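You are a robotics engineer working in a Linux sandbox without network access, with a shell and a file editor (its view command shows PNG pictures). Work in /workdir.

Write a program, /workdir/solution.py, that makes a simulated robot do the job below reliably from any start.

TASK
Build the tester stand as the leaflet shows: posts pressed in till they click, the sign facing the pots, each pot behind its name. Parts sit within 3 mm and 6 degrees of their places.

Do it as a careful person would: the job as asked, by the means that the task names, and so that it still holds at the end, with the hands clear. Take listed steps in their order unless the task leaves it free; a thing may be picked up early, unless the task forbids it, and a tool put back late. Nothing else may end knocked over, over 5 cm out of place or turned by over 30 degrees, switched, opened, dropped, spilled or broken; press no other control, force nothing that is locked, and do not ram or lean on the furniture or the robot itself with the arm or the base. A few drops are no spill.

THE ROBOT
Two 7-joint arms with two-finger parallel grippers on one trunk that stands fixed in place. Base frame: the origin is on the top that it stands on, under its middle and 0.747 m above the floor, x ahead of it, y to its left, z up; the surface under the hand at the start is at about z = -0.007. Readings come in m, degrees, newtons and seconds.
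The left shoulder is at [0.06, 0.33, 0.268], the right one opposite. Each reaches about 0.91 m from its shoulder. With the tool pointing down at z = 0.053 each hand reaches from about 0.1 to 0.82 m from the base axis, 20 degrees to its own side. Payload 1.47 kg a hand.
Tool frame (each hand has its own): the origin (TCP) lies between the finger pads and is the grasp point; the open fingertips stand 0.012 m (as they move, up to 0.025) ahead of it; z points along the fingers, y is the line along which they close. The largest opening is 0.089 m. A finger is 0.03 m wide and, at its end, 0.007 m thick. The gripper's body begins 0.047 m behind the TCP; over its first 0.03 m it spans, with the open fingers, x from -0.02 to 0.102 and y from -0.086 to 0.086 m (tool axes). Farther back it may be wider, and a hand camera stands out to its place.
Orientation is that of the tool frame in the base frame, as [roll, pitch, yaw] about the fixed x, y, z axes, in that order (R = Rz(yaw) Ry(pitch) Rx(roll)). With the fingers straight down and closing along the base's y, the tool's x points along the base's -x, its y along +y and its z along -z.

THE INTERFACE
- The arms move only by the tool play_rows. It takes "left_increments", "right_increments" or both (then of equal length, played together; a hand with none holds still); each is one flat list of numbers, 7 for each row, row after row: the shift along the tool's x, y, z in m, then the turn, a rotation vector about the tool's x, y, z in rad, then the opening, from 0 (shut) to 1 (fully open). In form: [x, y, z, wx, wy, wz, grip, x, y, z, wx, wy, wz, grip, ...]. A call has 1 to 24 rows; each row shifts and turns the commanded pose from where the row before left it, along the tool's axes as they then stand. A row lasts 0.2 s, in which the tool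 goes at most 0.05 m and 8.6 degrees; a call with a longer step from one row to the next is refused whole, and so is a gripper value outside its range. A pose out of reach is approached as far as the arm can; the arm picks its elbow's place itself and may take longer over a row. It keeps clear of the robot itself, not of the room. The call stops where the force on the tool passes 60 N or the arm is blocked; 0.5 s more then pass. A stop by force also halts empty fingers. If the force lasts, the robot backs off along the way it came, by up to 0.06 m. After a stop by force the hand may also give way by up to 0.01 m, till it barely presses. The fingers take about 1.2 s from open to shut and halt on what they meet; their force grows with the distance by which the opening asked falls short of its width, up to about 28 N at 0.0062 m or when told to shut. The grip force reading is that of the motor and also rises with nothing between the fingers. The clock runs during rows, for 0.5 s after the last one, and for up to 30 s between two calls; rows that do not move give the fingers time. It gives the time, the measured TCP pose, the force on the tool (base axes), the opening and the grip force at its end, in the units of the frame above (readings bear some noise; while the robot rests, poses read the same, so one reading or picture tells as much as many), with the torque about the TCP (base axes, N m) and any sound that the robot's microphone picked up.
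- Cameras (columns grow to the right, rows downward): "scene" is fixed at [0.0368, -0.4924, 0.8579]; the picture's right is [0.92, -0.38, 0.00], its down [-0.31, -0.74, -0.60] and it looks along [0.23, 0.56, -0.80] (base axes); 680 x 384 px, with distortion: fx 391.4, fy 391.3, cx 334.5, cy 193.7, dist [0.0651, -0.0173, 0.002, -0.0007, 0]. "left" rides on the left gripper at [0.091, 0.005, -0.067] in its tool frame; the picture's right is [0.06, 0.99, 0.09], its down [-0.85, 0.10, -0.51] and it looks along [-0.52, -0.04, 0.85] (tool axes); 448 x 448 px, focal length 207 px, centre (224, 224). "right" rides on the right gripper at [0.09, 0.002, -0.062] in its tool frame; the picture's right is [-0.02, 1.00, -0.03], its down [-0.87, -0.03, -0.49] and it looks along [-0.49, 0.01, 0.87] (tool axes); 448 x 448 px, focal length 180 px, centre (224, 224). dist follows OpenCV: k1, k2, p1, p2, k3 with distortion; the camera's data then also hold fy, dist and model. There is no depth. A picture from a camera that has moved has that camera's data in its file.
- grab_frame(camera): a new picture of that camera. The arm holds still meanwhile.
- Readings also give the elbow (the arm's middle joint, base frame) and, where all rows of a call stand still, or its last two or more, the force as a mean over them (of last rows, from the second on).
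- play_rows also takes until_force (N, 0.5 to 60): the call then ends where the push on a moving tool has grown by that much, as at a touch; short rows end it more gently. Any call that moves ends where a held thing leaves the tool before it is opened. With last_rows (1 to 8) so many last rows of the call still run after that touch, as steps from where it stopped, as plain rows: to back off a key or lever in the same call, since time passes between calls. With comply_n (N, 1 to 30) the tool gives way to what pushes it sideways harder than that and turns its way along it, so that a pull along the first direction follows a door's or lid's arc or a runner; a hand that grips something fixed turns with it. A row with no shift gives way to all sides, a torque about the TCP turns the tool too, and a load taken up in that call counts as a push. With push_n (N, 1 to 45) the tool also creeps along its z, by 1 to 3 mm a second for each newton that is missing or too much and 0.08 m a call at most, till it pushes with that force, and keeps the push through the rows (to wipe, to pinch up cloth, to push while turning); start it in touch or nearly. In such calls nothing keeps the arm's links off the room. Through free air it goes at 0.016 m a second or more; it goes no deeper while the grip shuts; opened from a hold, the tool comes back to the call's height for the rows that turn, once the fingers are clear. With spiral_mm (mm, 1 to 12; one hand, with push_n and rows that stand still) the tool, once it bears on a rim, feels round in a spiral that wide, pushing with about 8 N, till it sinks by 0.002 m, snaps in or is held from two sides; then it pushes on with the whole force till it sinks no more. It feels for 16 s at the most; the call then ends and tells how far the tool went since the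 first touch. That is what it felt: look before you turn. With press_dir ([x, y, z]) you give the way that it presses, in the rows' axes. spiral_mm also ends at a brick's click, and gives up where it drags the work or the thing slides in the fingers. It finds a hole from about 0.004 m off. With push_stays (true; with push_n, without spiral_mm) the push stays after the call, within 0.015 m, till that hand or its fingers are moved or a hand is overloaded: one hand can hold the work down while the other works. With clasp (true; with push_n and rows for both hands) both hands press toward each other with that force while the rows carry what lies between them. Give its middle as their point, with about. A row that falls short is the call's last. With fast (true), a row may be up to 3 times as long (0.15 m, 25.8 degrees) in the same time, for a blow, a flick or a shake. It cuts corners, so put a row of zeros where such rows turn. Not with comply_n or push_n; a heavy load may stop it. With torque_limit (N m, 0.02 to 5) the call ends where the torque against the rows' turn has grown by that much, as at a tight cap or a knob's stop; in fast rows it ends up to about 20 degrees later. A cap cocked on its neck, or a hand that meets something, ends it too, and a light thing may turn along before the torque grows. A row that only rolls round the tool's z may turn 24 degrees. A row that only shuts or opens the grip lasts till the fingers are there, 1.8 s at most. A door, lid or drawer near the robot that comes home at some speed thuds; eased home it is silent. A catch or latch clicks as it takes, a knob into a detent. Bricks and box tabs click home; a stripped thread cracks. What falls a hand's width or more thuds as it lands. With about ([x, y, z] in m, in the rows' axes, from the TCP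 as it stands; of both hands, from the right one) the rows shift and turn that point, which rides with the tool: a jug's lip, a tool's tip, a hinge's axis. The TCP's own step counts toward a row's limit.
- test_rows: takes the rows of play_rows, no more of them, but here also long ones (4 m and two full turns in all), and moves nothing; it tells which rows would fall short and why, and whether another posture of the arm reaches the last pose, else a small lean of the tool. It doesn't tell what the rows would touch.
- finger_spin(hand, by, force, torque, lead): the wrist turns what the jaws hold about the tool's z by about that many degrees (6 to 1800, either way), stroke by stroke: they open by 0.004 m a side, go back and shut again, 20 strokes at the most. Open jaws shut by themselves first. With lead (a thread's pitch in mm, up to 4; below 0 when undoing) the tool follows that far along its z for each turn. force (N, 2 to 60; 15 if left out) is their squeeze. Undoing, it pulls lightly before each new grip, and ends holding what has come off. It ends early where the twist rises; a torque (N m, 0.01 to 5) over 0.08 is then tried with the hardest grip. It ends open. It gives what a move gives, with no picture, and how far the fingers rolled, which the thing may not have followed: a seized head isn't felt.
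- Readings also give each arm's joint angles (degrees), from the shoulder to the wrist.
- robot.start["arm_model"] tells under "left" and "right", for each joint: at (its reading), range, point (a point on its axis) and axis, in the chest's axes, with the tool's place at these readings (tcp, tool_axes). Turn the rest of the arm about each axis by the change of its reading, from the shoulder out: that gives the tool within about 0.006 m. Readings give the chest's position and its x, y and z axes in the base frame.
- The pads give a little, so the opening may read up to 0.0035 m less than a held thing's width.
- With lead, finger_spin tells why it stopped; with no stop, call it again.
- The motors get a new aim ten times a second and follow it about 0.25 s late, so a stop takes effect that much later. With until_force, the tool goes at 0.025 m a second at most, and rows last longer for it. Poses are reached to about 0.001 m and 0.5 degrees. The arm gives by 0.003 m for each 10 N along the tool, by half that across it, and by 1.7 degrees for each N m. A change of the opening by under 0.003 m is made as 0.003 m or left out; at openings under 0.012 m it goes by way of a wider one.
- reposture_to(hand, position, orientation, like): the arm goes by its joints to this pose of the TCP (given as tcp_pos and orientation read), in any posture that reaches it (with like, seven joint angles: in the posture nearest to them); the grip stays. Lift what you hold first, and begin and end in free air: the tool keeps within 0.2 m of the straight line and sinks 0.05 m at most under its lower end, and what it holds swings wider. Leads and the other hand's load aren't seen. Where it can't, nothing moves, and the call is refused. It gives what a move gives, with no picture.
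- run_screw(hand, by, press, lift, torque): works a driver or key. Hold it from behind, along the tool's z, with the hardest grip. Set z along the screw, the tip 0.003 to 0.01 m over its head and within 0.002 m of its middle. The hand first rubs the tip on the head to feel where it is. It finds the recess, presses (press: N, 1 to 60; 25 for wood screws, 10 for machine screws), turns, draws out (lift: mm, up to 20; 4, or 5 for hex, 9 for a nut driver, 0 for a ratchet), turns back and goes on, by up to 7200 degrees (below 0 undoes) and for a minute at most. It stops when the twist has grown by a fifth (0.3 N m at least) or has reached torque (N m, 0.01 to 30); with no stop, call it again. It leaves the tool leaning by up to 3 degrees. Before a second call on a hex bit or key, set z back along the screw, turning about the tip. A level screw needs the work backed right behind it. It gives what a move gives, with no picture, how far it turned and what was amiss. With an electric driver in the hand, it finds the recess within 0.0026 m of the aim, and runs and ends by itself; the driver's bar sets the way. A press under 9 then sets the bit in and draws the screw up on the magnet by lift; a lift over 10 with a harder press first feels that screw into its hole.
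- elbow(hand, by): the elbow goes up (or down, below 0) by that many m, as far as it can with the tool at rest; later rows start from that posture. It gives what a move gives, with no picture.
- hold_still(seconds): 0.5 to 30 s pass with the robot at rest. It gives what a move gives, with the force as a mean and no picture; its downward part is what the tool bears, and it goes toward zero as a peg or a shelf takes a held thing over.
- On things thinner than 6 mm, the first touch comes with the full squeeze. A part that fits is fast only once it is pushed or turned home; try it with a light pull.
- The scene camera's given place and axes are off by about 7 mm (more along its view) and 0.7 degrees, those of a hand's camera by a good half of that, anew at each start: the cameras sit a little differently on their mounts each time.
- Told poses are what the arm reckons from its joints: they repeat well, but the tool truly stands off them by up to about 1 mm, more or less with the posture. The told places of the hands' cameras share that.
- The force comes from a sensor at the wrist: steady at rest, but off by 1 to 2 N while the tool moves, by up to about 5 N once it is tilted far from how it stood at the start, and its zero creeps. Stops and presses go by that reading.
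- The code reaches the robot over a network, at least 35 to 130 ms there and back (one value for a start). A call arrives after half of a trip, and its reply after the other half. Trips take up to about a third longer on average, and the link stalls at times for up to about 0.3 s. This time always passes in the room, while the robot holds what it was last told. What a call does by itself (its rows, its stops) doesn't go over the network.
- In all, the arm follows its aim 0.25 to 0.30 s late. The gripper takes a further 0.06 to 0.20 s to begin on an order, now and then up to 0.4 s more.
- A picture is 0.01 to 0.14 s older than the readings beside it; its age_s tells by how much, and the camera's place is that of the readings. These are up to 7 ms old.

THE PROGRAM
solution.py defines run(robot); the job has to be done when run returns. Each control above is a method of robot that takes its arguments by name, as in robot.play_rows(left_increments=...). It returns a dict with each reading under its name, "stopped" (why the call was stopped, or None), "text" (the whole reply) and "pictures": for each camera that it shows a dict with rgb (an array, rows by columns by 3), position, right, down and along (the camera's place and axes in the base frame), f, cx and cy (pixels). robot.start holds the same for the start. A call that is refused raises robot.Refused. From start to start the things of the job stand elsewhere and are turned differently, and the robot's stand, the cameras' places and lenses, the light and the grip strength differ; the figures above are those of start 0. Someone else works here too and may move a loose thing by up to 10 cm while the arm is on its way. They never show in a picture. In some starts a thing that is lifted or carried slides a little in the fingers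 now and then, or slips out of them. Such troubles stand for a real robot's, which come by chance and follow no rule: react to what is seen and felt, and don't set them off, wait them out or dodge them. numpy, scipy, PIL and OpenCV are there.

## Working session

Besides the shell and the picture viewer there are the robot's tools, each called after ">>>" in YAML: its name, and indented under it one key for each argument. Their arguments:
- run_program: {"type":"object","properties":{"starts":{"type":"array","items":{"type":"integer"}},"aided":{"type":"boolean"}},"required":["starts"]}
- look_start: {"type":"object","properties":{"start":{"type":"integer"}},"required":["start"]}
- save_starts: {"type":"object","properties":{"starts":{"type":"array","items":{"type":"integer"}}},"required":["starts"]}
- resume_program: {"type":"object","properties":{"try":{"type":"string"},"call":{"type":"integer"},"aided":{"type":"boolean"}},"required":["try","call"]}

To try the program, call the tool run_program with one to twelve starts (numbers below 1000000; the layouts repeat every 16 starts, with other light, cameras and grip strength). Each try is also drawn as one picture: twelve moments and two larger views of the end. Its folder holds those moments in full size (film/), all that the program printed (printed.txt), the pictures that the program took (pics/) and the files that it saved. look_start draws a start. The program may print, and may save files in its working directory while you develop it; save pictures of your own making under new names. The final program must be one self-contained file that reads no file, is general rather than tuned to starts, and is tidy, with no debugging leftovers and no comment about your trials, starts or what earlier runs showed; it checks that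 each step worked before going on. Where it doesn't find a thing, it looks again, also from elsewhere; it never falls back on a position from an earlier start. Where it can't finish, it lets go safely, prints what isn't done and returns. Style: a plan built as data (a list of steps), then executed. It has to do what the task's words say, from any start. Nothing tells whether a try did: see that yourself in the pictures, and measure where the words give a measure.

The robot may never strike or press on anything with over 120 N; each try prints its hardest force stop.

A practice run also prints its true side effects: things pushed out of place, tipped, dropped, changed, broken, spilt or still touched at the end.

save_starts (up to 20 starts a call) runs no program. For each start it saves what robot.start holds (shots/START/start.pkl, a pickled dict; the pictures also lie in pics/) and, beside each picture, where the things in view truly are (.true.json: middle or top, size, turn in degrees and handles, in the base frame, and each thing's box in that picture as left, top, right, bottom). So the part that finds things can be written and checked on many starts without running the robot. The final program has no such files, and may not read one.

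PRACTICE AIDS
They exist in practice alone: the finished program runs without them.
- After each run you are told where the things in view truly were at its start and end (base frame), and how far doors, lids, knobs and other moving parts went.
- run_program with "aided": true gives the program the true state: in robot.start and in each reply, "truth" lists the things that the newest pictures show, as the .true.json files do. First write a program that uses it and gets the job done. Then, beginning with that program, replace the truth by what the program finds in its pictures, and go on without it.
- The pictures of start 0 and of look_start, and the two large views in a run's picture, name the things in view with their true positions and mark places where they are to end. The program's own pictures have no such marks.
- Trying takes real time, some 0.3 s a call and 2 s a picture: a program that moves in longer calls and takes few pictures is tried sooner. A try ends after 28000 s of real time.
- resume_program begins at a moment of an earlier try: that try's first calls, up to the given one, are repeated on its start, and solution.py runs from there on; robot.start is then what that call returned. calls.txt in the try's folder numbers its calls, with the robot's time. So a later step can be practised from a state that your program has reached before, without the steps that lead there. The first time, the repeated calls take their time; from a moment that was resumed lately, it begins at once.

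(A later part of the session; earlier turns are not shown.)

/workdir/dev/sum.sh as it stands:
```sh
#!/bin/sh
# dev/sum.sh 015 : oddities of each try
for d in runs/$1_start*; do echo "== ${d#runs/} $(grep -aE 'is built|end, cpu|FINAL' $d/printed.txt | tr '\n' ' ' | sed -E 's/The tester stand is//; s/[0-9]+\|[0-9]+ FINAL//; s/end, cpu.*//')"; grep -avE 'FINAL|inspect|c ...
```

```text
truly, at the start (base frame, m): top shelf middle [0.226, 0.347, 0.015], turned -91.0 degrees; sign middle [0.329, 0.344, 0.037], turned 89.0 degrees; spatula cup middle [0.228, -0.279, 0.019], turned 27.0 degrees; lemongrass tester middle [0.234, -0.159, 0.017], turned -157.0 degrees; turmeric tester middle [0.335, -0.279, 0.017], turned -73.0 degrees; vanilla tester middle [0.244, -0.219, 0.017], turned -23.0 degrees; post middle [0.328, -0.156, 0.037], turned -180.0 degrees; post middle [0.327, -0.217, 0.037], turned -90.0 degrees; tester stand leaflet middle [0.509, 0.046, 0.118], turned -97.0 degrees; tester pot tray middle [0.271, -0.217, 0.003], turned -90.0 degrees; ribbon reel middle [0.533, -0.345, 0.008], turned -129.0 degrees; tester stand base middle [0.247, 0.059, 0.002], turned -91.0 degrees; card pack middle [0.6, -0.248, 0.009], turned -121.0 degrees; tester board tray middle [0.273, 0.346, 0.003], turned -91.0 degrees; twine spool middle [0.65, -0.441, 0.037], turned -63.0 degrees; mailer bundle middle [0.6, 0.423, 0.016], turned -90.0 degrees
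truly, at the end (base frame, m): top shelf middle [0.29, 0.061, 0.063], turned -91.0 degrees; sign middle [0.291, 0.089, 0.094], turned -91.0 degrees; spatula cup middle [0.29, 0.012, 0.069], turned -71.0 degrees; lemongrass tester middle [0.224, 0.133, 0.018], turned -82.0 degrees; turmeric tester middle [0.223, 0.063, 0.018], turned 102.0 degrees; vanilla tester middle [0.222, -0.007, 0.018], turned 123.0 degrees; post middle [0.293, 0.15, 0.034], turned -86.0 degrees
                                                                                                                                                                                                                                                                                                                                                                                                                                                                                                                                                                                                                                                                                                                                                                                                                                                                                                                                                                                                                                                                                                                                                                                                                                                                                                                                                                                                                                                                                                                                                                                                                                                                                                                                                                                                                                                                                                                                                                                                   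                                                                                                                                                                                                                                                                                                                                                                                                                                                                                                                                                                                               .

start 77: the program ran to its end; ended at 605 s after 457 calls; force stops 0; side effects: none; picture: runs/020_start77/film.png
truly, at the start (base frame, m): top shelf middle [0.27, 0.278, 0.015], turned -96.0 degrees; sign middle [0.375, 0.266, 0.037], turned -96.0 degrees; spatula cup middle [0.231, -0.22, 0.02], turned 61.0 degrees; lemongrass tester middle [0.235, -0.335, 0.017], turned -137.0 degrees; turmeric tester middle [0.215, -0.285, 0.017], turned 152.0 degrees; vanilla tester middle [0.304, -0.366, 0.017], turned 29.0 degrees; post middle [0.325, -0.224, 0.037], turned 151.0 degrees; post middle [0.318, -0.285, 0.037], turned -96.0 degrees; ribbon reel middle [0.526, -0.454, 0.007], turned -115.0 degrees; tester stand leaflet middle [0.523, -0.022, 0.131], turned -97.0 degrees; twine spool middle [0.613, -0.568, 0.037], turned -95.0 degrees; card pack middle [0.598, -0.327, 0.01], turned -99.0 degrees; tester pot tray middle [0.261, -0.279, 0.004], turned -96.0 degrees; tester stand base middle [0.266, -0.01, 0.002], turned -96.0 degrees; tester board tray middle [0.318, 0.273, 0.003], turned -96.0 degrees
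truly, at the end (base frame, m): top shelf middle [0.309, -0.015, 0.064], turned -96.0 degrees; sign middle [0.313, 0.013, 0.096], turned -97.0 degrees; spatula cup middle [0.304, -0.065, 0.07], turned -55.0 degrees; lemongrass tester middle [0.249, 0.063, 0.018], turned 57.0 degrees; turmeric tester middle [0.241, -0.008, 0.018], turned -62.0 degrees; vanilla tester middle [0.233, -0.078, 0.018], turned -147.0 degrees; post middle [0.319, 0.075, 0.035], turned 167.0 degrees; post middle [0.299, -0.105, 0.035], turned -34.0 degrees
                                                                                                                                                                                                                                                                                                                                                                                                                                                                                                                                                                                                                                                                                                                                                                                                                                                                                                                                                                                                                                                                                                                                                                                                                                                                                                                                                                                                                                                                                                                                                                                                                                                                                                                                                                                                                                                                                                                                    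                                                                                                                                                                                                                                                                                                                                                                                                                                                                                                                                                                                                                                                              .
```

```bash
cd /workdir; dev/sum.sh 020 8 | grep -v '^ \|^Trace\|^t)' | cut -c1-150; echo; grep -a -A46 'inspect lemongrass' runs/020_start52/printed.txt | grep -av '^ \|lower' | head -34 | cut -c1-170
```

```text
== 020_start43  built.  worst 1.2 [] 2 477|678 
== 020_start49  built.  worst 1.3 [] 2 448|641 
129|186   LOST right post v33
380|549   hold v94+0 slid [0.0 0.0 0.0] 0.0 ERR [-0.2 -0.1 -2.0] ttilt 0 mytilt 0.1
== 020_start52  worst 408.2 ['lemongrass pot [399.6 83.4 -1.2] yaw -156.0 tilt 0', 'turmeric pot [211.2 10.5 -1.2] yaw -103.0 tilt 0', 'vanilla pot [2
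the lemongrass pot seems to have moved; looking again
372|514   LOST lemongrass pot v84
the lemongrass pot can't be set down as it is held; looking again
the lemongrass pot can't be set down as it is held; looking again
the lemongrass pot can't be set down as it is held; looking again
the lemongrass pot can't be set down as it is held; looking again
the lemongrass pot can't be set down as it is held; looking again
Stopped: the lemongrass pot is not in its place.
== 020_start64  built.  worst 1.4 [] 2 539|741 
457|626   hold v103+1 slid [-0.6 -1.1 3.1] 0.2 ERR [-2.5 -0.4 0.9] ttilt 0 mytilt 0.2
== 020_start65  built.  worst 1.4 [] 2 463|632 
135|179   LOST right post v33
== 020_start66  built.  worst 2.1 [] 2 552|784 
196|273   heard thud
the vanilla pot seems to have moved; looking again
469|652   LOST vanilla pot v114
== 020_start68  built.  worst 1.8 [] 2 568|744 
324|417   LOST sign v75
the vanilla pot seems to have moved; looking again
431|558   LOST vanilla pot v104
502|647   LOST sign v124
508|655   LOST lemongrass pot v127
508|655   LOST turmeric pot v127
== 020_start69  built.  worst 1.0 [] 2 459|640 
== 020_start70  built.  worst 1.4 [] 2 486|672 
== 020_start77  built.  worst 1.1 [] 2 457|605 

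358|492 inspect lemongrass pot v80 [226.0 -128.6 18.4] yaw -0.0 tilt 0.0 q0.92 ERR [0.0 -0.6 0.4] tyaw -162.0 ttilt 0
358|492  choose right [225.7 -126.2 43.2] yaw -83 tilt 16 cost 0.5 open 62 
the lemongrass pot seems to have moved; looking again
372|514   LOST lemongrass pot v84
378|523 inspect lemongrass pot v87 [300.5 -173.9 18.7] yaw -0.0 tilt 0.0 q0.93 ERR [0.5 -0.9 0.7] tyaw -161.0 ttilt 0
378|523  choose right [302.5 -172.6 43.5] yaw -148 tilt 16 cost 0.5 open 62 
388|538  picked v90 open 46.5/46.1
the lemongrass pot can't be set down as it is held; looking again
411|574 inspect lemongrass pot v93 [296.4 -175.8 18.2] yaw 112.1 tilt 0.0 q0.93 ERR [0.4 -0.8 0.2] tyaw -157.0 ttilt 0
411|574  choose right [298.4 -174.4 43.0] yaw -144 tilt 16 cost 0.5 open 62 
421|589  picked v96 open 46.5/46.1
the lemongrass pot can't be set down as it is held; looking again
444|626 inspect lemongrass pot v99 [296.0 -176.5 18.3] yaw 115.6 tilt 0.0 q0.93 ERR [0.0 -0.5 0.3] tyaw -155.0 ttilt 0
444|626  choose right [298.1 -175.3 43.1] yaw -151 tilt 16 cost 0.5 open 62 
454|641  picked v102 open 46.5/46.1
the lemongrass pot can't be set down as it is held; looking again
477|678 inspect lemongrass pot v105 [295.6 -176.3 18.3] yaw 119.0 tilt 0.0 q0.93 ERR [-0.4 -0.3 0.3] tyaw -155.0 ttilt 0
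477|678  choose right [297.6 -175.0 43.1] yaw -148 tilt 16 cost 0.5 open 62 
487|693  picked v108 open 46.0/46.1
the lemongrass pot can't be set down as it is held; looking again
510|729 inspect lemongrass pot v111 [295.1 -177.3 18.4] yaw 122.4 tilt 0.0 q0.93 ERR [0.1 -0.3 0.4] tyaw -155.0 ttilt 0
510|729  choose right [297.2 -176.1 43.2] yaw -149 tilt 16 cost 0.5 open 62 
520|744  picked v114 open 46.5/46.1
the lemongrass pot can't be set down as it is held; looking again
543|781 inspect lemongrass pot v117 [295.3 -177.8 18.3] yaw 120.9 tilt 0.0 q0.93 ERR [0.3 0.2 0.3] tyaw -156.0 ttilt 0
Stopped: the lemongrass pot is not in its place.
Not done: mount lemongrass pot, mount turmeric pot, mount vanilla pot, review base, park right, park left
Traceback (most recent call last):
<run_path>.Trouble: the lemongrass pot is not in its place

548|789 FINAL worst 408.2 ['lemongrass pot [399.6 83.4 -1.2] yaw -156.0 tilt 0', 'turmeric pot [211.2 10.5 -1.2] yaw -103.0 tilt 0', 'vanilla pot [282.2 -3.3 -1.2] yaw 15
548|789 end, cpu 51 views 118 rss 309
.                                                                                                                                                                         
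```

```bash
cd /workdir && wc -l src/*.py dev/hook.py && cat mk.sh
```

```text
  398 src/a_geometry.py
  433 src/b_vision.py
  373 src/c_motion.py
  653 src/d_job.py
  102 dev/hook.py
 1959 total
#!/bin/sh
# mk.sh [final | chaos "[['sign'],['cup','left post']]"]  (one of each inner list is dropped on purpose, dev only)
cd /workdir; cat src/a_geometry.py src/b_vision.py src/c_motion.py src/d_job.py > solution.py
[ "$1" = final ] || cat dev/hook.py >> solution.py
[ "$1" = chaos ] && echo "_CHAOS=$2" >> solution.py
python3 -c "exec(open('solution.py').read())" && wc -l solution.py
```

```bash
cd /workdir && cat src/d_job.py
```

```text
# ---------------------------------------------------------------- the job

# Where each part belongs: its host, the place of its middle over the host's top, and how deep
# it reaches below the rim that it has to pass (mm at the kit's nominal size).
Seat = namedtuple("Seat", "hand host x y z depth")
SEATS = {
    "left post": Seat("right", "base", -95, 46, 25, 11),
    "right post": Seat("right", "base", 95, 46, 25, 11),
    "shelf": Seat("left", "base", 0, 46, 56, 11),
    "sign": Seat("left", "shelf", -30, 0, 27, 12),
    "cup": Seat("right", "shelf", 52, 0, 0.5, 22),
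    "lemongrass pot": Seat("right", "base", None, -26, 8, 12),
    "turmeric pot": Seat("right", "base", None, -26, 8, 12),
    "vanilla pot": Seat("right", "base", None, -26, 8, 12),
}
OTHER = {"left": "right", "right": "left"}
POSTS = ("left post", "right post")
HOLDERS = ("first holder", "second holder")
WARM_POTS = ("turmeric pot", "vanilla pot")
STATIONS = grid((0.22, 0.36), span(-0.5, 0.5, 0.2), [0])
# The pictures of the base: how far aside from its middle, the hand's yaw, the distance and the lean.
BASE_VIEWS = ((0.05, 10, 0.22, 0), (-0.05, 10, 0.22, 0), (0, 90, 0.25, -25), (0, 90, 0.21, 15),
              (0, 180, 0.31, 0), (0, 180, 0.2, 0))
ATTEMPTS = 6
HOVER = 16 * MM
MEETING_POINT = (0.3, 0, 0.18)


def shade(points, views, others=()):
    """The middle hue, saturation and value that the pictures show at the points."""
    spots = [(view, view.index(view.pixels(points[view.sees(points, others)]))) for view in views]
    return np.median(np.vstack([view.hsv[at][view.free[at]] for view, at in spots] + [np.zeros((1, 3))]), axis=0)


def glow(hsv):
    """Higher for turmeric's orange than for vanilla's brown."""
    return hsv[1] + hsv[2]


def lettering(sign, pose, view):
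    """What share of the sign's face is much lighter than the rest; None where it is seen edge on."""
    points = apply(pose, grid(span(-45, 45, 1.5), [0], span(-8, 28, 1.5)) * sign.k)
    slant = unit(view.eye - place(pose)) @ pose[:3, 1]
    points += np.sign(slant) * sign.width / 2 * pose[:3, 1]
    at = view.index(view.pixels(points))
    if abs(slant) < 0.22 or view.free[at].mean() < 0.7:
        return None
    green = view.image[at][view.free[at], 1]
    return np.mean(green > 1.35 * np.percentile(green, 30) + 8)


class Job:
    def __init__(self, robot):
        self.robot = robot
        self.arms = {name: Arm(robot, name) for name in ("left", "right")}
        self.columns = np.vstack([column(0, 0, 0.04), *(arm.column for arm in self.arms.values())])
        self.parts, self.things, self.seats = {}, {}, dict(SEATS)
        self.glows, self.flat_spots, self.bumps = {}, [], np.zeros((0, 3))
        self.lost, self.seated, self.felt_home, self.clicked = {*SEATS, *HOLDERS}, set(), set(), set()
        self.sightings, self.table, self.out_of_reach = {}, 0.0, []
        self.hints, self.alarms, self.held_look = {}, [], None

    # ---- getting about

    def others(self, *names):
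        return [thing for name, thing in self.things.items() if name not in (*names, *self.lost)]

    def cloud(self, *names):
        """Points on all but the named things; one that is lost still counts where it was."""
        return np.vstack([cloud_of(thing for name, thing in self.things.items() if name not in names), self.bumps])

    def unfold(self, hand):
        arm = self.arms[hand]
        arm.move(frame(arm.aim, (0.36, arm.aim[1, 3], 0.29)))
        arm.swing_to(frame(pointing(50 * arm.side), (0.32, 0.26 * arm.side, 0.29)))

    def park(self, hand):
        arm = self.arms[hand]
        if not arm.parked:
            cloud = np.vstack([self.cloud(), self.arms[OTHER[hand]].outline()])
            arm.travel(frame(pointing(180), arm.shoulder + (0, 0.37 * arm.side, -0.03)), cloud)
            arm.parked = True

    def use(self, hand):
        """That hand's arm, with the other one out of its way."""
        self.park(OTHER[hand])
        return self.arms[hand]

    def hands_for(self, name, point):
        """The hands that can work at a point, the part's usual one first."""
        usual = self.seats[name].hand if name in self.seats else "right"
        hands = [hand for hand, arm in self.arms.items() if arm.side * point[1] > -0.32]
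        return sorted(hands, key=lambda hand: hand != usual)

    def look(self, arm, target, yaw, reach, lean=0, ahead=18):
        pose, cloud = arm.outlook(target, yaw, reach, lean, ahead), self.cloud()
        clearance = 0.07 if arm.load else 0
        while gaps(hand_boxes(FULL_OPENING), pose, cloud).min() < 0.025 or pose[2, 3] < self.table + 0.125:
            pose = raised(pose, 0.01)
        try:
            arm.travel(arm.outward(raised(pose, clearance)), cloud)
        except Trouble as trouble:
            print(f"{trouble}; looking from there")
        if not arm.load:
            arm.open_to(FULL_OPENING)
        return arm.view()

    def look_around(self, arm, target, reach, turn=0):
        """Three pictures of a place, from three sides."""
        rolls = sorted((turn - 100, turn, turn + 100), reverse=bool(arm.posture(arm.aim).roll > 0))
        return [self.look(arm, target, arm.bearing(target) + 180 + arm.side * roll, reach, 0, 28 if reach < 0.25 else 22)
                for roll in rolls]

    # ---- finding things

    def sight_base(self, hand):
        """Takes pictures of the base from several sides, till they agree on where it is."""
        arm, model = self.use(hand), Base(1)
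        for y in (0.07, -0.05, 0.2, 0.07):
            views = [self.look(arm, np.array([0.26, y, 0]), 10 * arm.side, 0.33)]
            first = find_base(views[0], model, 0.011, span(0.84, 1.16, 0.02))
            if first.score < LIKELY:
                continue
            middle = views[0].on_level(views[0].pixels(place(first.pose))[None], 0.0)[0]
            views += [self.look(arm, middle + (0, aside, 0), yaw * arm.side, reach, lean)
                      for aside, yaw, reach, lean in BASE_VIEWS]
            finds = [(view, find_base(view, model, 0.011, span(0.84, 1.16, 0.02))) for view in views]
            if sum(found.score > 0.9 for _, found in finds) >= 4:
                self.sightings[hand] = list(refit_sightings(finds))
                if len(self.sightings[hand]) >= 5 and solve_mount(self.sightings[hand]).misfit < 0.45:
                    return
        raise Trouble("the base was not found")

    def measure(self, name):
        """Calibrates the cameras on the base, sizes the parts like it and reads which name stands where."""
        scale = np.mean([solve_mount(sightings).scale for sightings in self.sightings.values()])
        for hand, sightings in self.sightings.items():
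            self.arms[hand].mount, pose, _, _ = solve_mount(sightings, scale)
            views = [view for view, _ in sightings]
            for view in views:
                view.remount(self.arms[hand].mount)
        base, post, warm = Base(scale), Post(scale, DARK_BROWN), Pot(scale, ORANGE_BROWN)
        self.parts = {"base": base, "shelf": Shelf(scale), "sign": Sign(scale), "lemongrass pot": Pot(scale, GREEN),
                      **dict.fromkeys(WARM_POTS, warm), "cup": Cup(scale, GREY),
                      **dict.fromkeys(HOLDERS, Holder(scale)), **dict.fromkeys(POSTS, post)}
        self.table = pose[2, 3] - base.half
        self.things[name] = Thing(base, pose)
        self.things["leaflet"] = find_leaflet(views, self.table)
        names = {x: shade(apply(pose, base.k * grid(span(x - 31, x + 31, 2), (y - 7, y + 7), [9])), views)
                 for x, y, _, _ in base.prints_mm}
        green = min(names, key=lambda x: abs(names[x][0] - 110))
        brown, orange = sorted(set(names) - {green}, key=lambda x: glow(names[x]))
        for pot, x in (("lemongrass pot", green), ("turmeric pot", orange), ("vanilla pot", brown)):
            self.seats[pot] = SEATS[pot]._replace(x=x)
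        self.sightings.clear()

    def survey(self, hand):
        """Looks over the tray on that hand's side of the base."""
        arm = self.use(hand)
        middle = place(self.things["base"].pose) + (0.03, 0.28 * arm.side, 0)
        views = self.look_around(arm, middle, 0.28)
        self.recognise(views, middle, 0.2, [name for name, seat in SEATS.items() if seat.hand == hand])
        self.things[f"{hand} rim"] = find_rim(views, middle, self.table + 0.0115)

    def recognise(self, views, middle, radius, sought, bar=FAIR):
        """Brings what is known of the things around a place up to date; right there, a score of bar will do."""
        spots = middle[:2] + grid(*[span(-radius, radius, 3 * MM)] * 2)
        spots = spots[spots[:, 0] > 0.06]
        known = [name for name in self.parts if name not in self.lost]
        for name in known:
            if norm((place(self.things[name].pose) - middle)[:2]) < radius and not self.is_fast(name):
                self.confirm(name, views, spots, name in sought)
        if self.lost.issuperset(WARM_POTS):
            self.glows.clear()
        sought = {*sought, *known}
        if not self.clicked.issuperset(POSTS):
            sought.update(HOLDERS)
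        if "base" in self.lost:
            base = self.parts["base"]
            found = max((find_base(view, base, self.table + 2 * base.half, np.ones(1)) for view in views),
                        key=lambda f: f.score)
            if found.score > LIKELY:
                self.note("base", settle(base, found.pose, views, self.others()).pose, views)
        for part in dict.fromkeys(self.parts.values()):
            for name in sought & self.lost & set(SEATS):
                if self.parts[name] is part and self.seats[name].host not in self.lost:
                    found = settle(part, self.seat_pose(name), views, self.others(), (4, 3))
                    enough = LIKELY if name in self.felt_home else SURE if name in WARM_POTS else FAIR
                    if found.score > enough and self.in_seat(name, found.pose):
                        self.note(name, found.pose, views)
            missing = [name for name in self.parts if self.parts[name] is part and name in self.lost]
            if sought.intersection(missing):
                found = search(part, views, spots, self.table, self.others(), len(missing))[:len(missing)]
                found.sort(key=lambda f: (f.score < CREDIBLE, -abs(f.pose[2, 2])))
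                for name, (score, pose) in zip(missing, found):
                    if score > (bar if norm(place(pose) - middle) < 0.02 else CREDIBLE):
                        self.note(name, pose, views)
                    else:
                        self.hints.setdefault(name, []).append(Found(score, pose))
        if len(self.glows) == 2 and self.glows["turmeric pot"] < self.glows["vanilla pot"]:
            for record in (self.things, self.glows):
                record["turmeric pot"], record["vanilla pot"] = record["vanilla pot"], record["turmeric pot"]

    def confirm(self, name, views, spots, closely):
        """Fits a thing anew where the pictures show its place, and counts it as lost if it isn't there."""
        part, pose = self.things[name]
        others = self.others(name)
        if sum(edges_in_view(part, pose, view, others)[1] for view in views) > 1.3:
            found = settle(part, pose, views, others, (4, 3))
            if closely and LIKELY < found.score < SURE and name in set(SEATS) - self.felt_home:
                found = max([found, *search(part, views, spots, self.table, others)],
                            key=lambda f: f.score - 0.08 * (f is not found))
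            if found.score < LIKELY:
                self.lost.add(name)
            elif closely or distance(found.pose, pose)[0] > 3:
                self.note(name, found.pose, views)

    def note(self, name, pose, views):
        part = self.parts[name]
        if name in WARM_POTS and name not in self.glows:
            self.glows[name] = glow(shade(apply(pose, part.skin), views, self.others(name)))
        if name == "sign":
            faces = [((view.eye - place(pose)) @ pose[:3, 1] < 0, lettering(part, pose, view)) for view in views]
            votes = [(share - 0.04) * (1 if front else -1) for front, share in faces if share is not None]
            pose = pose @ rz(180 * (sum(votes) < 0))
        if isinstance(part, (Pot, Cup)) and pose[2, 2] > 0.999 and pose[2, 3] - part.half < self.table + 8 * MM:
            if not self.in_seat(name, pose) and all(norm(spot - place(pose)) > 0.035 for spot in self.flat_spots):
                self.flat_spots.append(place(raised(pose, -part.half)))
        self.relocate(name, pose)
        self.lost.discard(name)
        self.hints.pop(name, None)

    def relocate(self, name, pose):
        """Notes a thing's new pose; what is seated in it goes along."""
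        for guest in self.seated:
            if self.seats[guest].host == name:
                self.relocate(guest, pose @ inv(self.things[name].pose) @ self.things[guest].pose)
        self.things[name] = Thing(self.parts[name], pose)

    def is_fast(self, name):
        """Whether a post has clicked in and been seen in its place, so that it is now part of the base."""
        return name in self.clicked and name in self.seated

    def look_closely(self, name, hand, middle, bar=FAIR):
        """Looks at a place from close by; tells whether the named thing is there."""
        arm = self.use(hand or self.hands_for(name, middle)[0])
        self.recognise(self.look_around(arm, middle, 0.21), middle, 0.14, [name], bar)
        return name not in self.lost and norm(place(self.things[name].pose) - middle) < 0.05

    def inspect(self, name, hand=None):
        """Takes a close look at a thing; if it isn't where it was, looks for it from there outward."""
        def hints():
            return [place(pose) for _, pose in sorted(self.hints.get(name, []), key=lambda f: -f.score)]

        near = place(self.things[name if name in self.things else "base"].pose) * (1, 1, 0)
        stations, tried = [near, *sorted(STATIONS, key=lambda station: norm(station - near))], []
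        for count in range(2 * len(stations)):
            leads = [spot for spot in hints() if all(norm(spot - other) > 0.02 for other in tried)]
            if leads or name not in self.lost:
                tried.append(leads[0] if leads else place(self.things[name].pose))
                if self.look_closely(name, hand, tried[-1]):
                    return
            elif stations:
                station = stations.pop(0)
                if hand in (None, *self.hands_for(name, station)):
                    arm = self.use(hand or self.hands_for(name, station)[0])
                    self.recognise(self.look_around(arm, station, 0.28, 25 * (-1) ** count), station, 0.2, [name])
        if not any(self.look_closely(name, hand, spot, LIKELY) for spot in hints()[:1]):
            raise Trouble(f"the {name} was not found")

    # ---- moving things

    def seat_pose(self, name):
        seat = self.seats[name]
        part, pose = self.things[seat.host]
< truncated lines 277-332 >
...ings[name]
        lift = max(0.06, cloud_of([self.things[name]])[:, 2].max() + 0.05 - option.tool[2, 3])
        self.out_of_reach.append(option.tool)
        arm.travel(raised(option.tool, lift), self.cloud())
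        if not arm.reaches(option.tool):
            raise Trouble(f"that grip on the {name} is out of reach")
        self.out_of_reach.pop()
        arm.open_to(option.opening)
        arm.steady(raised(option.tool, lift - 0.015))
        self.check_still_there(arm, name)
        if arm.lower(arm.aim[2, 3] - option.tool[2, 3], 6, 4):
            short = arm.pose[2, 3] - option.tool[2, 3]
            if short > 4.5 * MM:
                tips = grid((-10 * MM, 10 * MM), np.array([-0.5, 0.5]) * (arm.opening + 6 * MM), [fingertip(arm.opening)])
                self.bumps = np.vstack([self.bumps, apply(arm.pose, tips)])
                raise Trouble(f"the fingers met something beside the {name}")
            arm.rise(MM)
        self.check_still_there(arm, name)
        arm.open_to(0)
        if not arm.holds(part):
            arm.open_to(max(option.opening, arm.opening + 6 * MM))
            raise Trouble(f"the fingers missed the {name}")
        self.take(arm, part, pose)
        del self.things[name]
        self.lost.add(name)

    def take(self, arm, part, pose):
        """Notes how a part sits in the hand that has just shut on it, and how its camera sees it there."""
        arm.load = Thing(part, centred(part, inv(arm.pose) @ pose))
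        self.held_look = fit_held(part, arm.pose, arm.load.pose, [arm.view()], 0.5).pose

    def hand_over(self, giver, part, held):
        """Passes the sign from a hand that has it by its edges to the other, which takes it by its faces."""
        taker = self.arms[OTHER[giver.name]]
        pad = shift(-np.copysign(33, inv(held)[0, 3]) * part.k, 0, 10 * part.k + fingertip(part.width))
        holds, back = (pad @ DOWN, pad @ rz(180) @ DOWN), shift(0, 0, -0.09)
        meetings = spread([rz(yaw) @ rx(-lean * taker.side) @ ry(pitch) @ rz(spin) for yaw, lean, pitch, spin
                           in grid(span(-60, 60, 15), (35, 45, 55), (-15, 0, 15), (0, 180))], [MEETING_POINT])
        costs = 2 * abs(meetings[:, 0, 2]) + [
            sum(giver.strain(meetings @ inv(held) @ off) + taker.strain(meetings @ hold @ off)
                for off in (np.eye(4), back)) for hold in holds]
        if costs.min() == np.inf:
            raise Trouble("the hands can't meet")
        way, where = np.unravel_index(costs.argmin(), costs.shape)
        giver.travel(meetings[where] @ inv(held), self.cloud())
        if not giver.holds(giver.load.part):
            raise Trouble("the sign slipped out")
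        tool = giver.pose @ held @ holds[way]
        taker.open_to(0.03)
        taker.travel(tool @ back, self.cloud())
        try:
            taker.move(tool, pace=10)
            taker.open_to(0)
            if not taker.holds(part):
                raise Trouble(f"the {taker.name} hand missed the sign")
        except Trouble:
            taker.open_to(0.03)
            taker.move(tool @ back, pace=10)
            self.park(taker.name)
            raise
        giver.open_to(FULL_OPENING)
        self.take(taker, part, giver.pose @ held)
        giver.load = None
        giver.move(giver.aim @ back, pace=10)
        return self.use(taker.name)

    def vantage(self, arm, helper, cloud):
        """The best pose, if there is one, from which the helper sees what the arm holds from the side."""
        hand, points, rated = Hand(arm.opening), cloud_of([arm.load])[::5], []
        target = apply(arm.pose, place(arm.load.pose))
        for yaw, reach in itertools.product(range(0, 360, 15), (0.24, 0.29, 0.35, 0.42)):
            pose = helper.outlook(target, yaw, reach, 28, 28)
            eye = apply(inv(arm.pose) @ pose, helper.eye)
            merit = 6 * abs(unit(eye)[1]) - 3 * hand.hides(eye, points).mean() - 8 * reach
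            cost = helper.strain(pose) + (helper.posture(pose).slew / 80) ** 2 - merit
            clear = gaps(hand_boxes(FULL_OPENING), pose, np.vstack([cloud, self.columns])).min() > 0.028
            if cost < np.inf and clear and helper.side * (pose[1, 3] - target[1]) > 0.03:
                rated.append((cost, pose))
        poses = [pose for _, pose in sorted(rated, key=lambda entry: entry[0])]
        return next((pose for pose in poses[:20] if helper.route(pose, cloud).room > 0.026), None)

    def side_view(self, arm, host):
        """A picture of what an arm holds from the other hand, tied to the host as the first hand sees it."""
        helper, cloud = self.arms[OTHER[arm.name]], np.vstack([self.cloud(), arm.outline()])
        pose = self.vantage(arm, helper, cloud)
        if pose is None:
            return []
        try:
            helper.travel(pose, cloud)
            view = helper.view()
        except Trouble as trouble:
            print(trouble)
            return []
        finally:
            self.park(helper.name)
        view.screens = [Thing(Hand(arm.opening), arm.pose)]
        part, known = self.things[host]
        seen = fit(part, known, [view], (1, 1, 1, 0.01, 0.01, 0.2),
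                   [*self.others(host), Thing(arm.load.part, arm.pose @ arm.load.pose)], (3, 2, 2))
        view.remount(inv(view.told) @ known @ inv(seen) @ view.camera)
        return [view]

    def check_hold(self, arm, name, thorough=False):
        """Looks whether the held part has slid, and if so, finds how it sits now."""
        part, held = arm.load
        if not arm.holds(part):
            raise Trouble(f"the {name} slipped out")
        view = arm.view()
        found = find_held(part, arm.pose, self.held_look, [view])
        slid = (distance(found.pose, self.held_look) > 1.5).any()
        slid &= found.score > fit_held(part, arm.pose, self.held_look, [view], 0.5).score + 0.15
        if slid:
            held = found.pose @ inv(self.held_look) @ held
        if slid or thorough:
            views = self.side_view(arm, self.seats[name].host)
            if views:
                held = find_held(part, arm.pose, held, [view, *views]).pose
            arm.load = Thing(part, centred(part, held))
            self.held_look = fit_held(part, arm.pose, held, [view], 0.5).pose

    def check_host(self, arm, name):
        """Fits the part's host anew from where the hand is; tells whether it is still there."""
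        host, view = self.seats[name].host, arm.view()
        part, pose = self.things[host]
        others = [*self.others(host), Thing(arm.load.part, arm.pose @ arm.load.pose)]
        pose = fit(part, pose, [view], (1, 1, 0.01, 0.01, 0.01, 0.5), others, (5, 4, 3, 2))
        score, share = agreement(part, pose, view, others, 2.1, by_colour=False)
        if share > 0.1 and score < 0.45:
            return False
        self.relocate(host, pose)
        return True

    def carry(self, arm, name, goal, height):
        """Takes the held part to that height over its goal."""
        part, held = arm.load
        for option in options(arm, part, inv(held), self.site(name, goal), (3.5 * MM, 2 * MM))[:20:5]:
            try:
                arm.travel(raised(option.tool, height), self.cloud())
                if arm.reaches(option.tool):
                    return
            except Trouble:
                if not arm.holds(part):
                    raise
        raise Trouble(f"the {name} can't be set down as it is held")

    def insert(self, arm, name):
        """Carries the held part to its seat and lowers it till it is home."""
        part, seat = self.parts[name], self.seats[name]
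        depth = seat.depth * part.k

        def height():
            return (arm.pose @ arm.load.pose)[2, 3] - self.seat_pose(name)[2, 3]

        self.carry(arm, name, self.seat_pose(name), depth + HOVER)
        for attempt in range(5):
            if not self.check_host(arm, name):
                self.inspect(seat.host, arm.name)
                self.carry(arm, name, self.seat_pose(name), depth + HOVER)
            self.check_hold(arm, name, attempt > 0 or name == "sign")
            tool = level_grip(part, self.seat_pose(name), arm.load.pose, arm.pose)
            arm.steady(raised(tool, depth + 5 * MM))
            for force in (4, 7, 9):
                before = height()
                arm.lower(before + 11 * MM, force, 2)
                if height() < 2.5 * MM or height() > before - 0.5 * MM:
                    break
            if height() > 0.6 * depth and attempt > 0:
                arm.feel_round()
            if height() < 4.5 * MM and arm.holds(part):
                return
            arm.rise(depth + HOVER - height())
        raise Trouble(f"the {name} doesn't go into its place")

    def set_down(self, arm, name, goals):
        """Lowers the held part, till it bears, onto the first of the goals that the hand can reach."""
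        for goal in goals:
            if not arm.holds(arm.load.part):
                return
            try:
                self.carry(arm, name, goal, 2 * HOVER)
                arm.steady(arm.aim)
                if arm.lower(3 * HOVER, 4, 2):
                    return
            except Trouble as trouble:
                print(trouble)
        arm.lower(arm.pose[2, 3] - self.table, 4, 3)

    def let_go(self, arm, name):
        """Opens the hand if it holds the part, and backs off upward."""
        if arm.load:
            part, held = arm.load
            self.things[name], arm.load = Thing(part, arm.pose @ held), None
            if arm.holds(part) and part is self.parts[name]:
                self.lost.discard(name)
            arm.open_to(part.width + 7 * MM)
        arm.rise(0.06)

    def transfer(self, name):
        """Takes a part to its seat, or to a place from which it can be taken there."""
        part, pose = self.things[name]
        goals, flip = [self.seat_pose(name), *self.stopovers(name)], rx(-90 * np.sign(pose[2, 1]))
        lies_flat = isinstance(part, Sign) and abs(pose[2, 1]) > 0.7
        if lies_flat:
            self.things[name], goals = Thing(FlatSign(part.k / MM), pose @ flip), [pose @ flip]
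            self.lost.add(name)
        arm, option, index = self.choose(name, goals)
        clicks, refuges = arm.clicks, [self.things[name].pose, *goals[1:]]
        try:
            self.pick(arm, name, option)
            if lies_flat:
                arm = self.hand_over(arm, part, arm.load.pose @ inv(flip))
            if index == 0:
                self.insert(arm, name)
                self.felt_home.add(name)
            else:
                self.set_down(arm, name, [goals[index], *refuges])
        except Trouble as trouble:
            print(f"{trouble}; looking again")
            arm = next((holder for holder in self.arms.values() if holder.load), arm)
            if arm.load and arm.holds(arm.load.part):
                arm.rise(np.clip(self.table + 0.2 - arm.aim[2, 3], 0, 0.04))
                self.set_down(self.use(arm.name), name, refuges)
        self.let_go(arm, name)
        if arm.clicks > clicks and name in POSTS:
            self.clicked.add(name)

    def mount(self, name):
        """Brings a part to its seat, and sees that it sits there."""
        for attempt in itertools.count():
            self.inspect(name)
            while name in WARM_POTS and len(self.glows) < 2:
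                self.inspect(next(pot for pot in WARM_POTS if pot not in self.glows))
            if self.seats[name].host in self.lost:
                self.inspect(self.seats[name].host)
            if self.in_seat(name, self.things[name].pose):
                self.seated.add(name)
                self.bumps = np.zeros((0, 3))
                return
            if attempt == ATTEMPTS or any(self.seats[guest].host == name for guest in self.seated):
                raise Trouble(f"the {name} is not in its place")
            self.seated.discard(name)
            self.felt_home.discard(name)
            self.transfer(name)

    def press(self, name):
        """Presses a post home with the shut fingertips, till it clicks."""
        arm = self.use(self.seats[name].hand)
        for _ in range(3):
            if name in self.clicked:
                return
            part, pose = self.things[name]
            top = place(self.seat_pose(name)) + UP * (part.half + fingertip(0))
            tools = spread([pointing(a) for a in range(0, 360, 10)], [top])
            room = [min(0.03, gaps(hand_boxes(0), tool, self.site(name, pose).cloud).min()) for tool in tools]
            tool = tools[np.argmin(arm.strain(tools) - 100 * np.array(room))]
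            arm.open_to(0)
            arm.travel(raised(tool, 0.025), self.cloud())
            arm.steady(raised(tool, 0.012))
            clicks, free_force = arm.clicks, arm.force
            arm.lower(0.016, 4, 2)
            arm.push(free_force, 50)
            arm.rise(0.04, 5)
            if arm.clicks > clicks:
                self.clicked.add(name)
            else:
                self.mount(name)
        raise Trouble(f"the {name} did not click")

    def review(self, name):
        """Looks the finished stand over, and mounts again what isn't in its place any more."""
        self.inspect(name)
        for part in SEATS:
            if not self.is_fast(part) and (part in self.lost or not self.in_seat(part, self.things[part].pose)):
                self.mount(part)

    def stand_down(self, name):
        """Sets down what a hand still holds and takes both hands away."""
        with contextlib.suppress(Trouble):
            for arm in self.arms.values():
                if arm.load:
                    self.set_down(arm, name, [])
                    self.let_go(arm, name)
            for hand in sorted(self.arms, key=lambda hand: -self.arms[hand].side * self.arms[hand].pose[1, 3]):
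                self.park(hand)


Step = namedtuple("Step", "action subject")
PLAN = [
    Step(Job.unfold, "left"),
    Step(Job.unfold, "right"),
    Step(Job.sight_base, "right"),
    Step(Job.sight_base, "left"),
    Step(Job.measure, "base"),
    Step(Job.survey, "left"),
    Step(Job.survey, "right"),
    Step(Job.mount, "left post"),
    Step(Job.press, "left post"),
    Step(Job.mount, "right post"),
    Step(Job.press, "right post"),
    Step(Job.mount, "shelf"),
    Step(Job.mount, "sign"),
    Step(Job.mount, "cup"),
    Step(Job.mount, "lemongrass pot"),
    Step(Job.mount, "turmeric pot"),
    Step(Job.mount, "vanilla pot"),
    Step(Job.review, "base"),
    Step(Job.park, "right"),
    Step(Job.park, "left"),
]


def run(robot):
    job = Job(robot)
    for index, (action, subject) in enumerate(PLAN):
        try:
            action(job, subject)
        except Exception as trouble:
            print(f"Stopped: {trouble}.")
            print("Not done:", ", ".join(f"{step.action.__name__} {step.subject}" for step in PLAN[index:]))
            job.stand_down(subject)
            return
    print("The tester stand is built.")
```

```bash
cd /workdir && sed -n 272,336p src/d_job.py
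```

```text
    # ---- moving things

    def seat_pose(self, name):
        seat = self.seats[name]
        part, pose = self.things[seat.host]
        return pose @ shift(seat.x * part.k, seat.y * part.k, part.half + seat.z * part.k)

    def in_seat(self, name, pose):
        """Whether a part that is seen at this pose sits in its place."""
        if self.seats[name].host in self.lost:
            return False
        part, off = self.parts[name], inv(self.seat_pose(name)) @ pose
        if isinstance(part, Round):
            turn = angle(off[:3, 2] * (np.sign(off[2, 2]) if part.reversible else 1), UP)
        else:
            turn = distance(np.eye(4), off)[1]
        felt = name in self.felt_home
        return norm(off[:2, 3]) < 3 * MM and abs(off[2, 3]) < (6 if felt else 3) * MM and turn < 6

    def stopovers(self, name):
        """The poses on flat spots in which a part can be left, to be gripped anew."""
        part, pose = self.things[name]
        if isinstance(part, Round):
            base, base_pose = self.things["base"]
            spots = self.flat_spots + [apply(base_pose, (0, 42 * base.k, base.half))]
            spots = [spot for spot in spots if norm(spot - place(pose)) > 0.04]
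            lying = [rz(a) @ ry(90) for a in (0, 45, 90, 135)]
            ways = ([] if part.reversible else [shift(0, 0, part.half)]) + [raised(turn, part.radius) for turn in lying]
            for way, spot in itertools.product(ways, spots[::-1]):
                if gaps(bounds(part), shift(*spot) @ way, self.cloud(name, "base")).min() > 0.01:
                    yield shift(*spot) @ way

    def site(self, name, pose):
        return Site(pose, np.vstack([self.cloud(name), self.columns]), self.table + 0.012)

    def choose(self, name, goals):
        """The arm and the grip that take a part to the first goal that allows it, and that goal's index."""
        part, pose = self.things[name]
        poses = [pose]
        if isinstance(part, Round):
            ends = [pose, pose @ rx(180)] if part.reversible else [pose]
            poses = [frame(rz(heading(end[:3, 2])) @ ry(angle(end[:3, 2], UP)), place(end)) for end in ends]
        for index, goal in enumerate(goals):
            for hand in self.hands_for(name, place(pose)):
                sources = [self.site(name, pose) for pose in poses]
                for source, pick in transfers(self.arms[hand], part, sources, self.site(name, goal)):
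                    if not any((distance(pick.tool, tool) < (12, 12)).all() for tool in self.out_of_reach):
                        self.things[name] = Thing(part, source)
                        return self.use(hand), pick, index
        raise Trouble(f"no way was found to grip the {name}")

    def check_still_there(self, arm, name):
        part, pose = self.things[name]
        score, share = agreement(part, pose, arm.view(), self.others(name), 2.1, by_colour=False)
        if share > 0.15 and score < 0.45 - 0.1 * self.alarms.count(name):
            self.alarms.append(name)
            raise Trouble(f"the {name} seems to have moved")

    def pick(self, arm, name, option):
        """Grips a part, looking on the way down whether it is still there."""
        part, pose = self.things[name]
        lift = max(0.06, cloud_of([self.things[name]])[:, 2].max() + 0.05 - option.tool[2, 3])
        self.out_of_reach.append(option.tool)
        arm.travel(raised(option.tool, lift), self.cloud())
        if not arm.reaches(option.tool):
```

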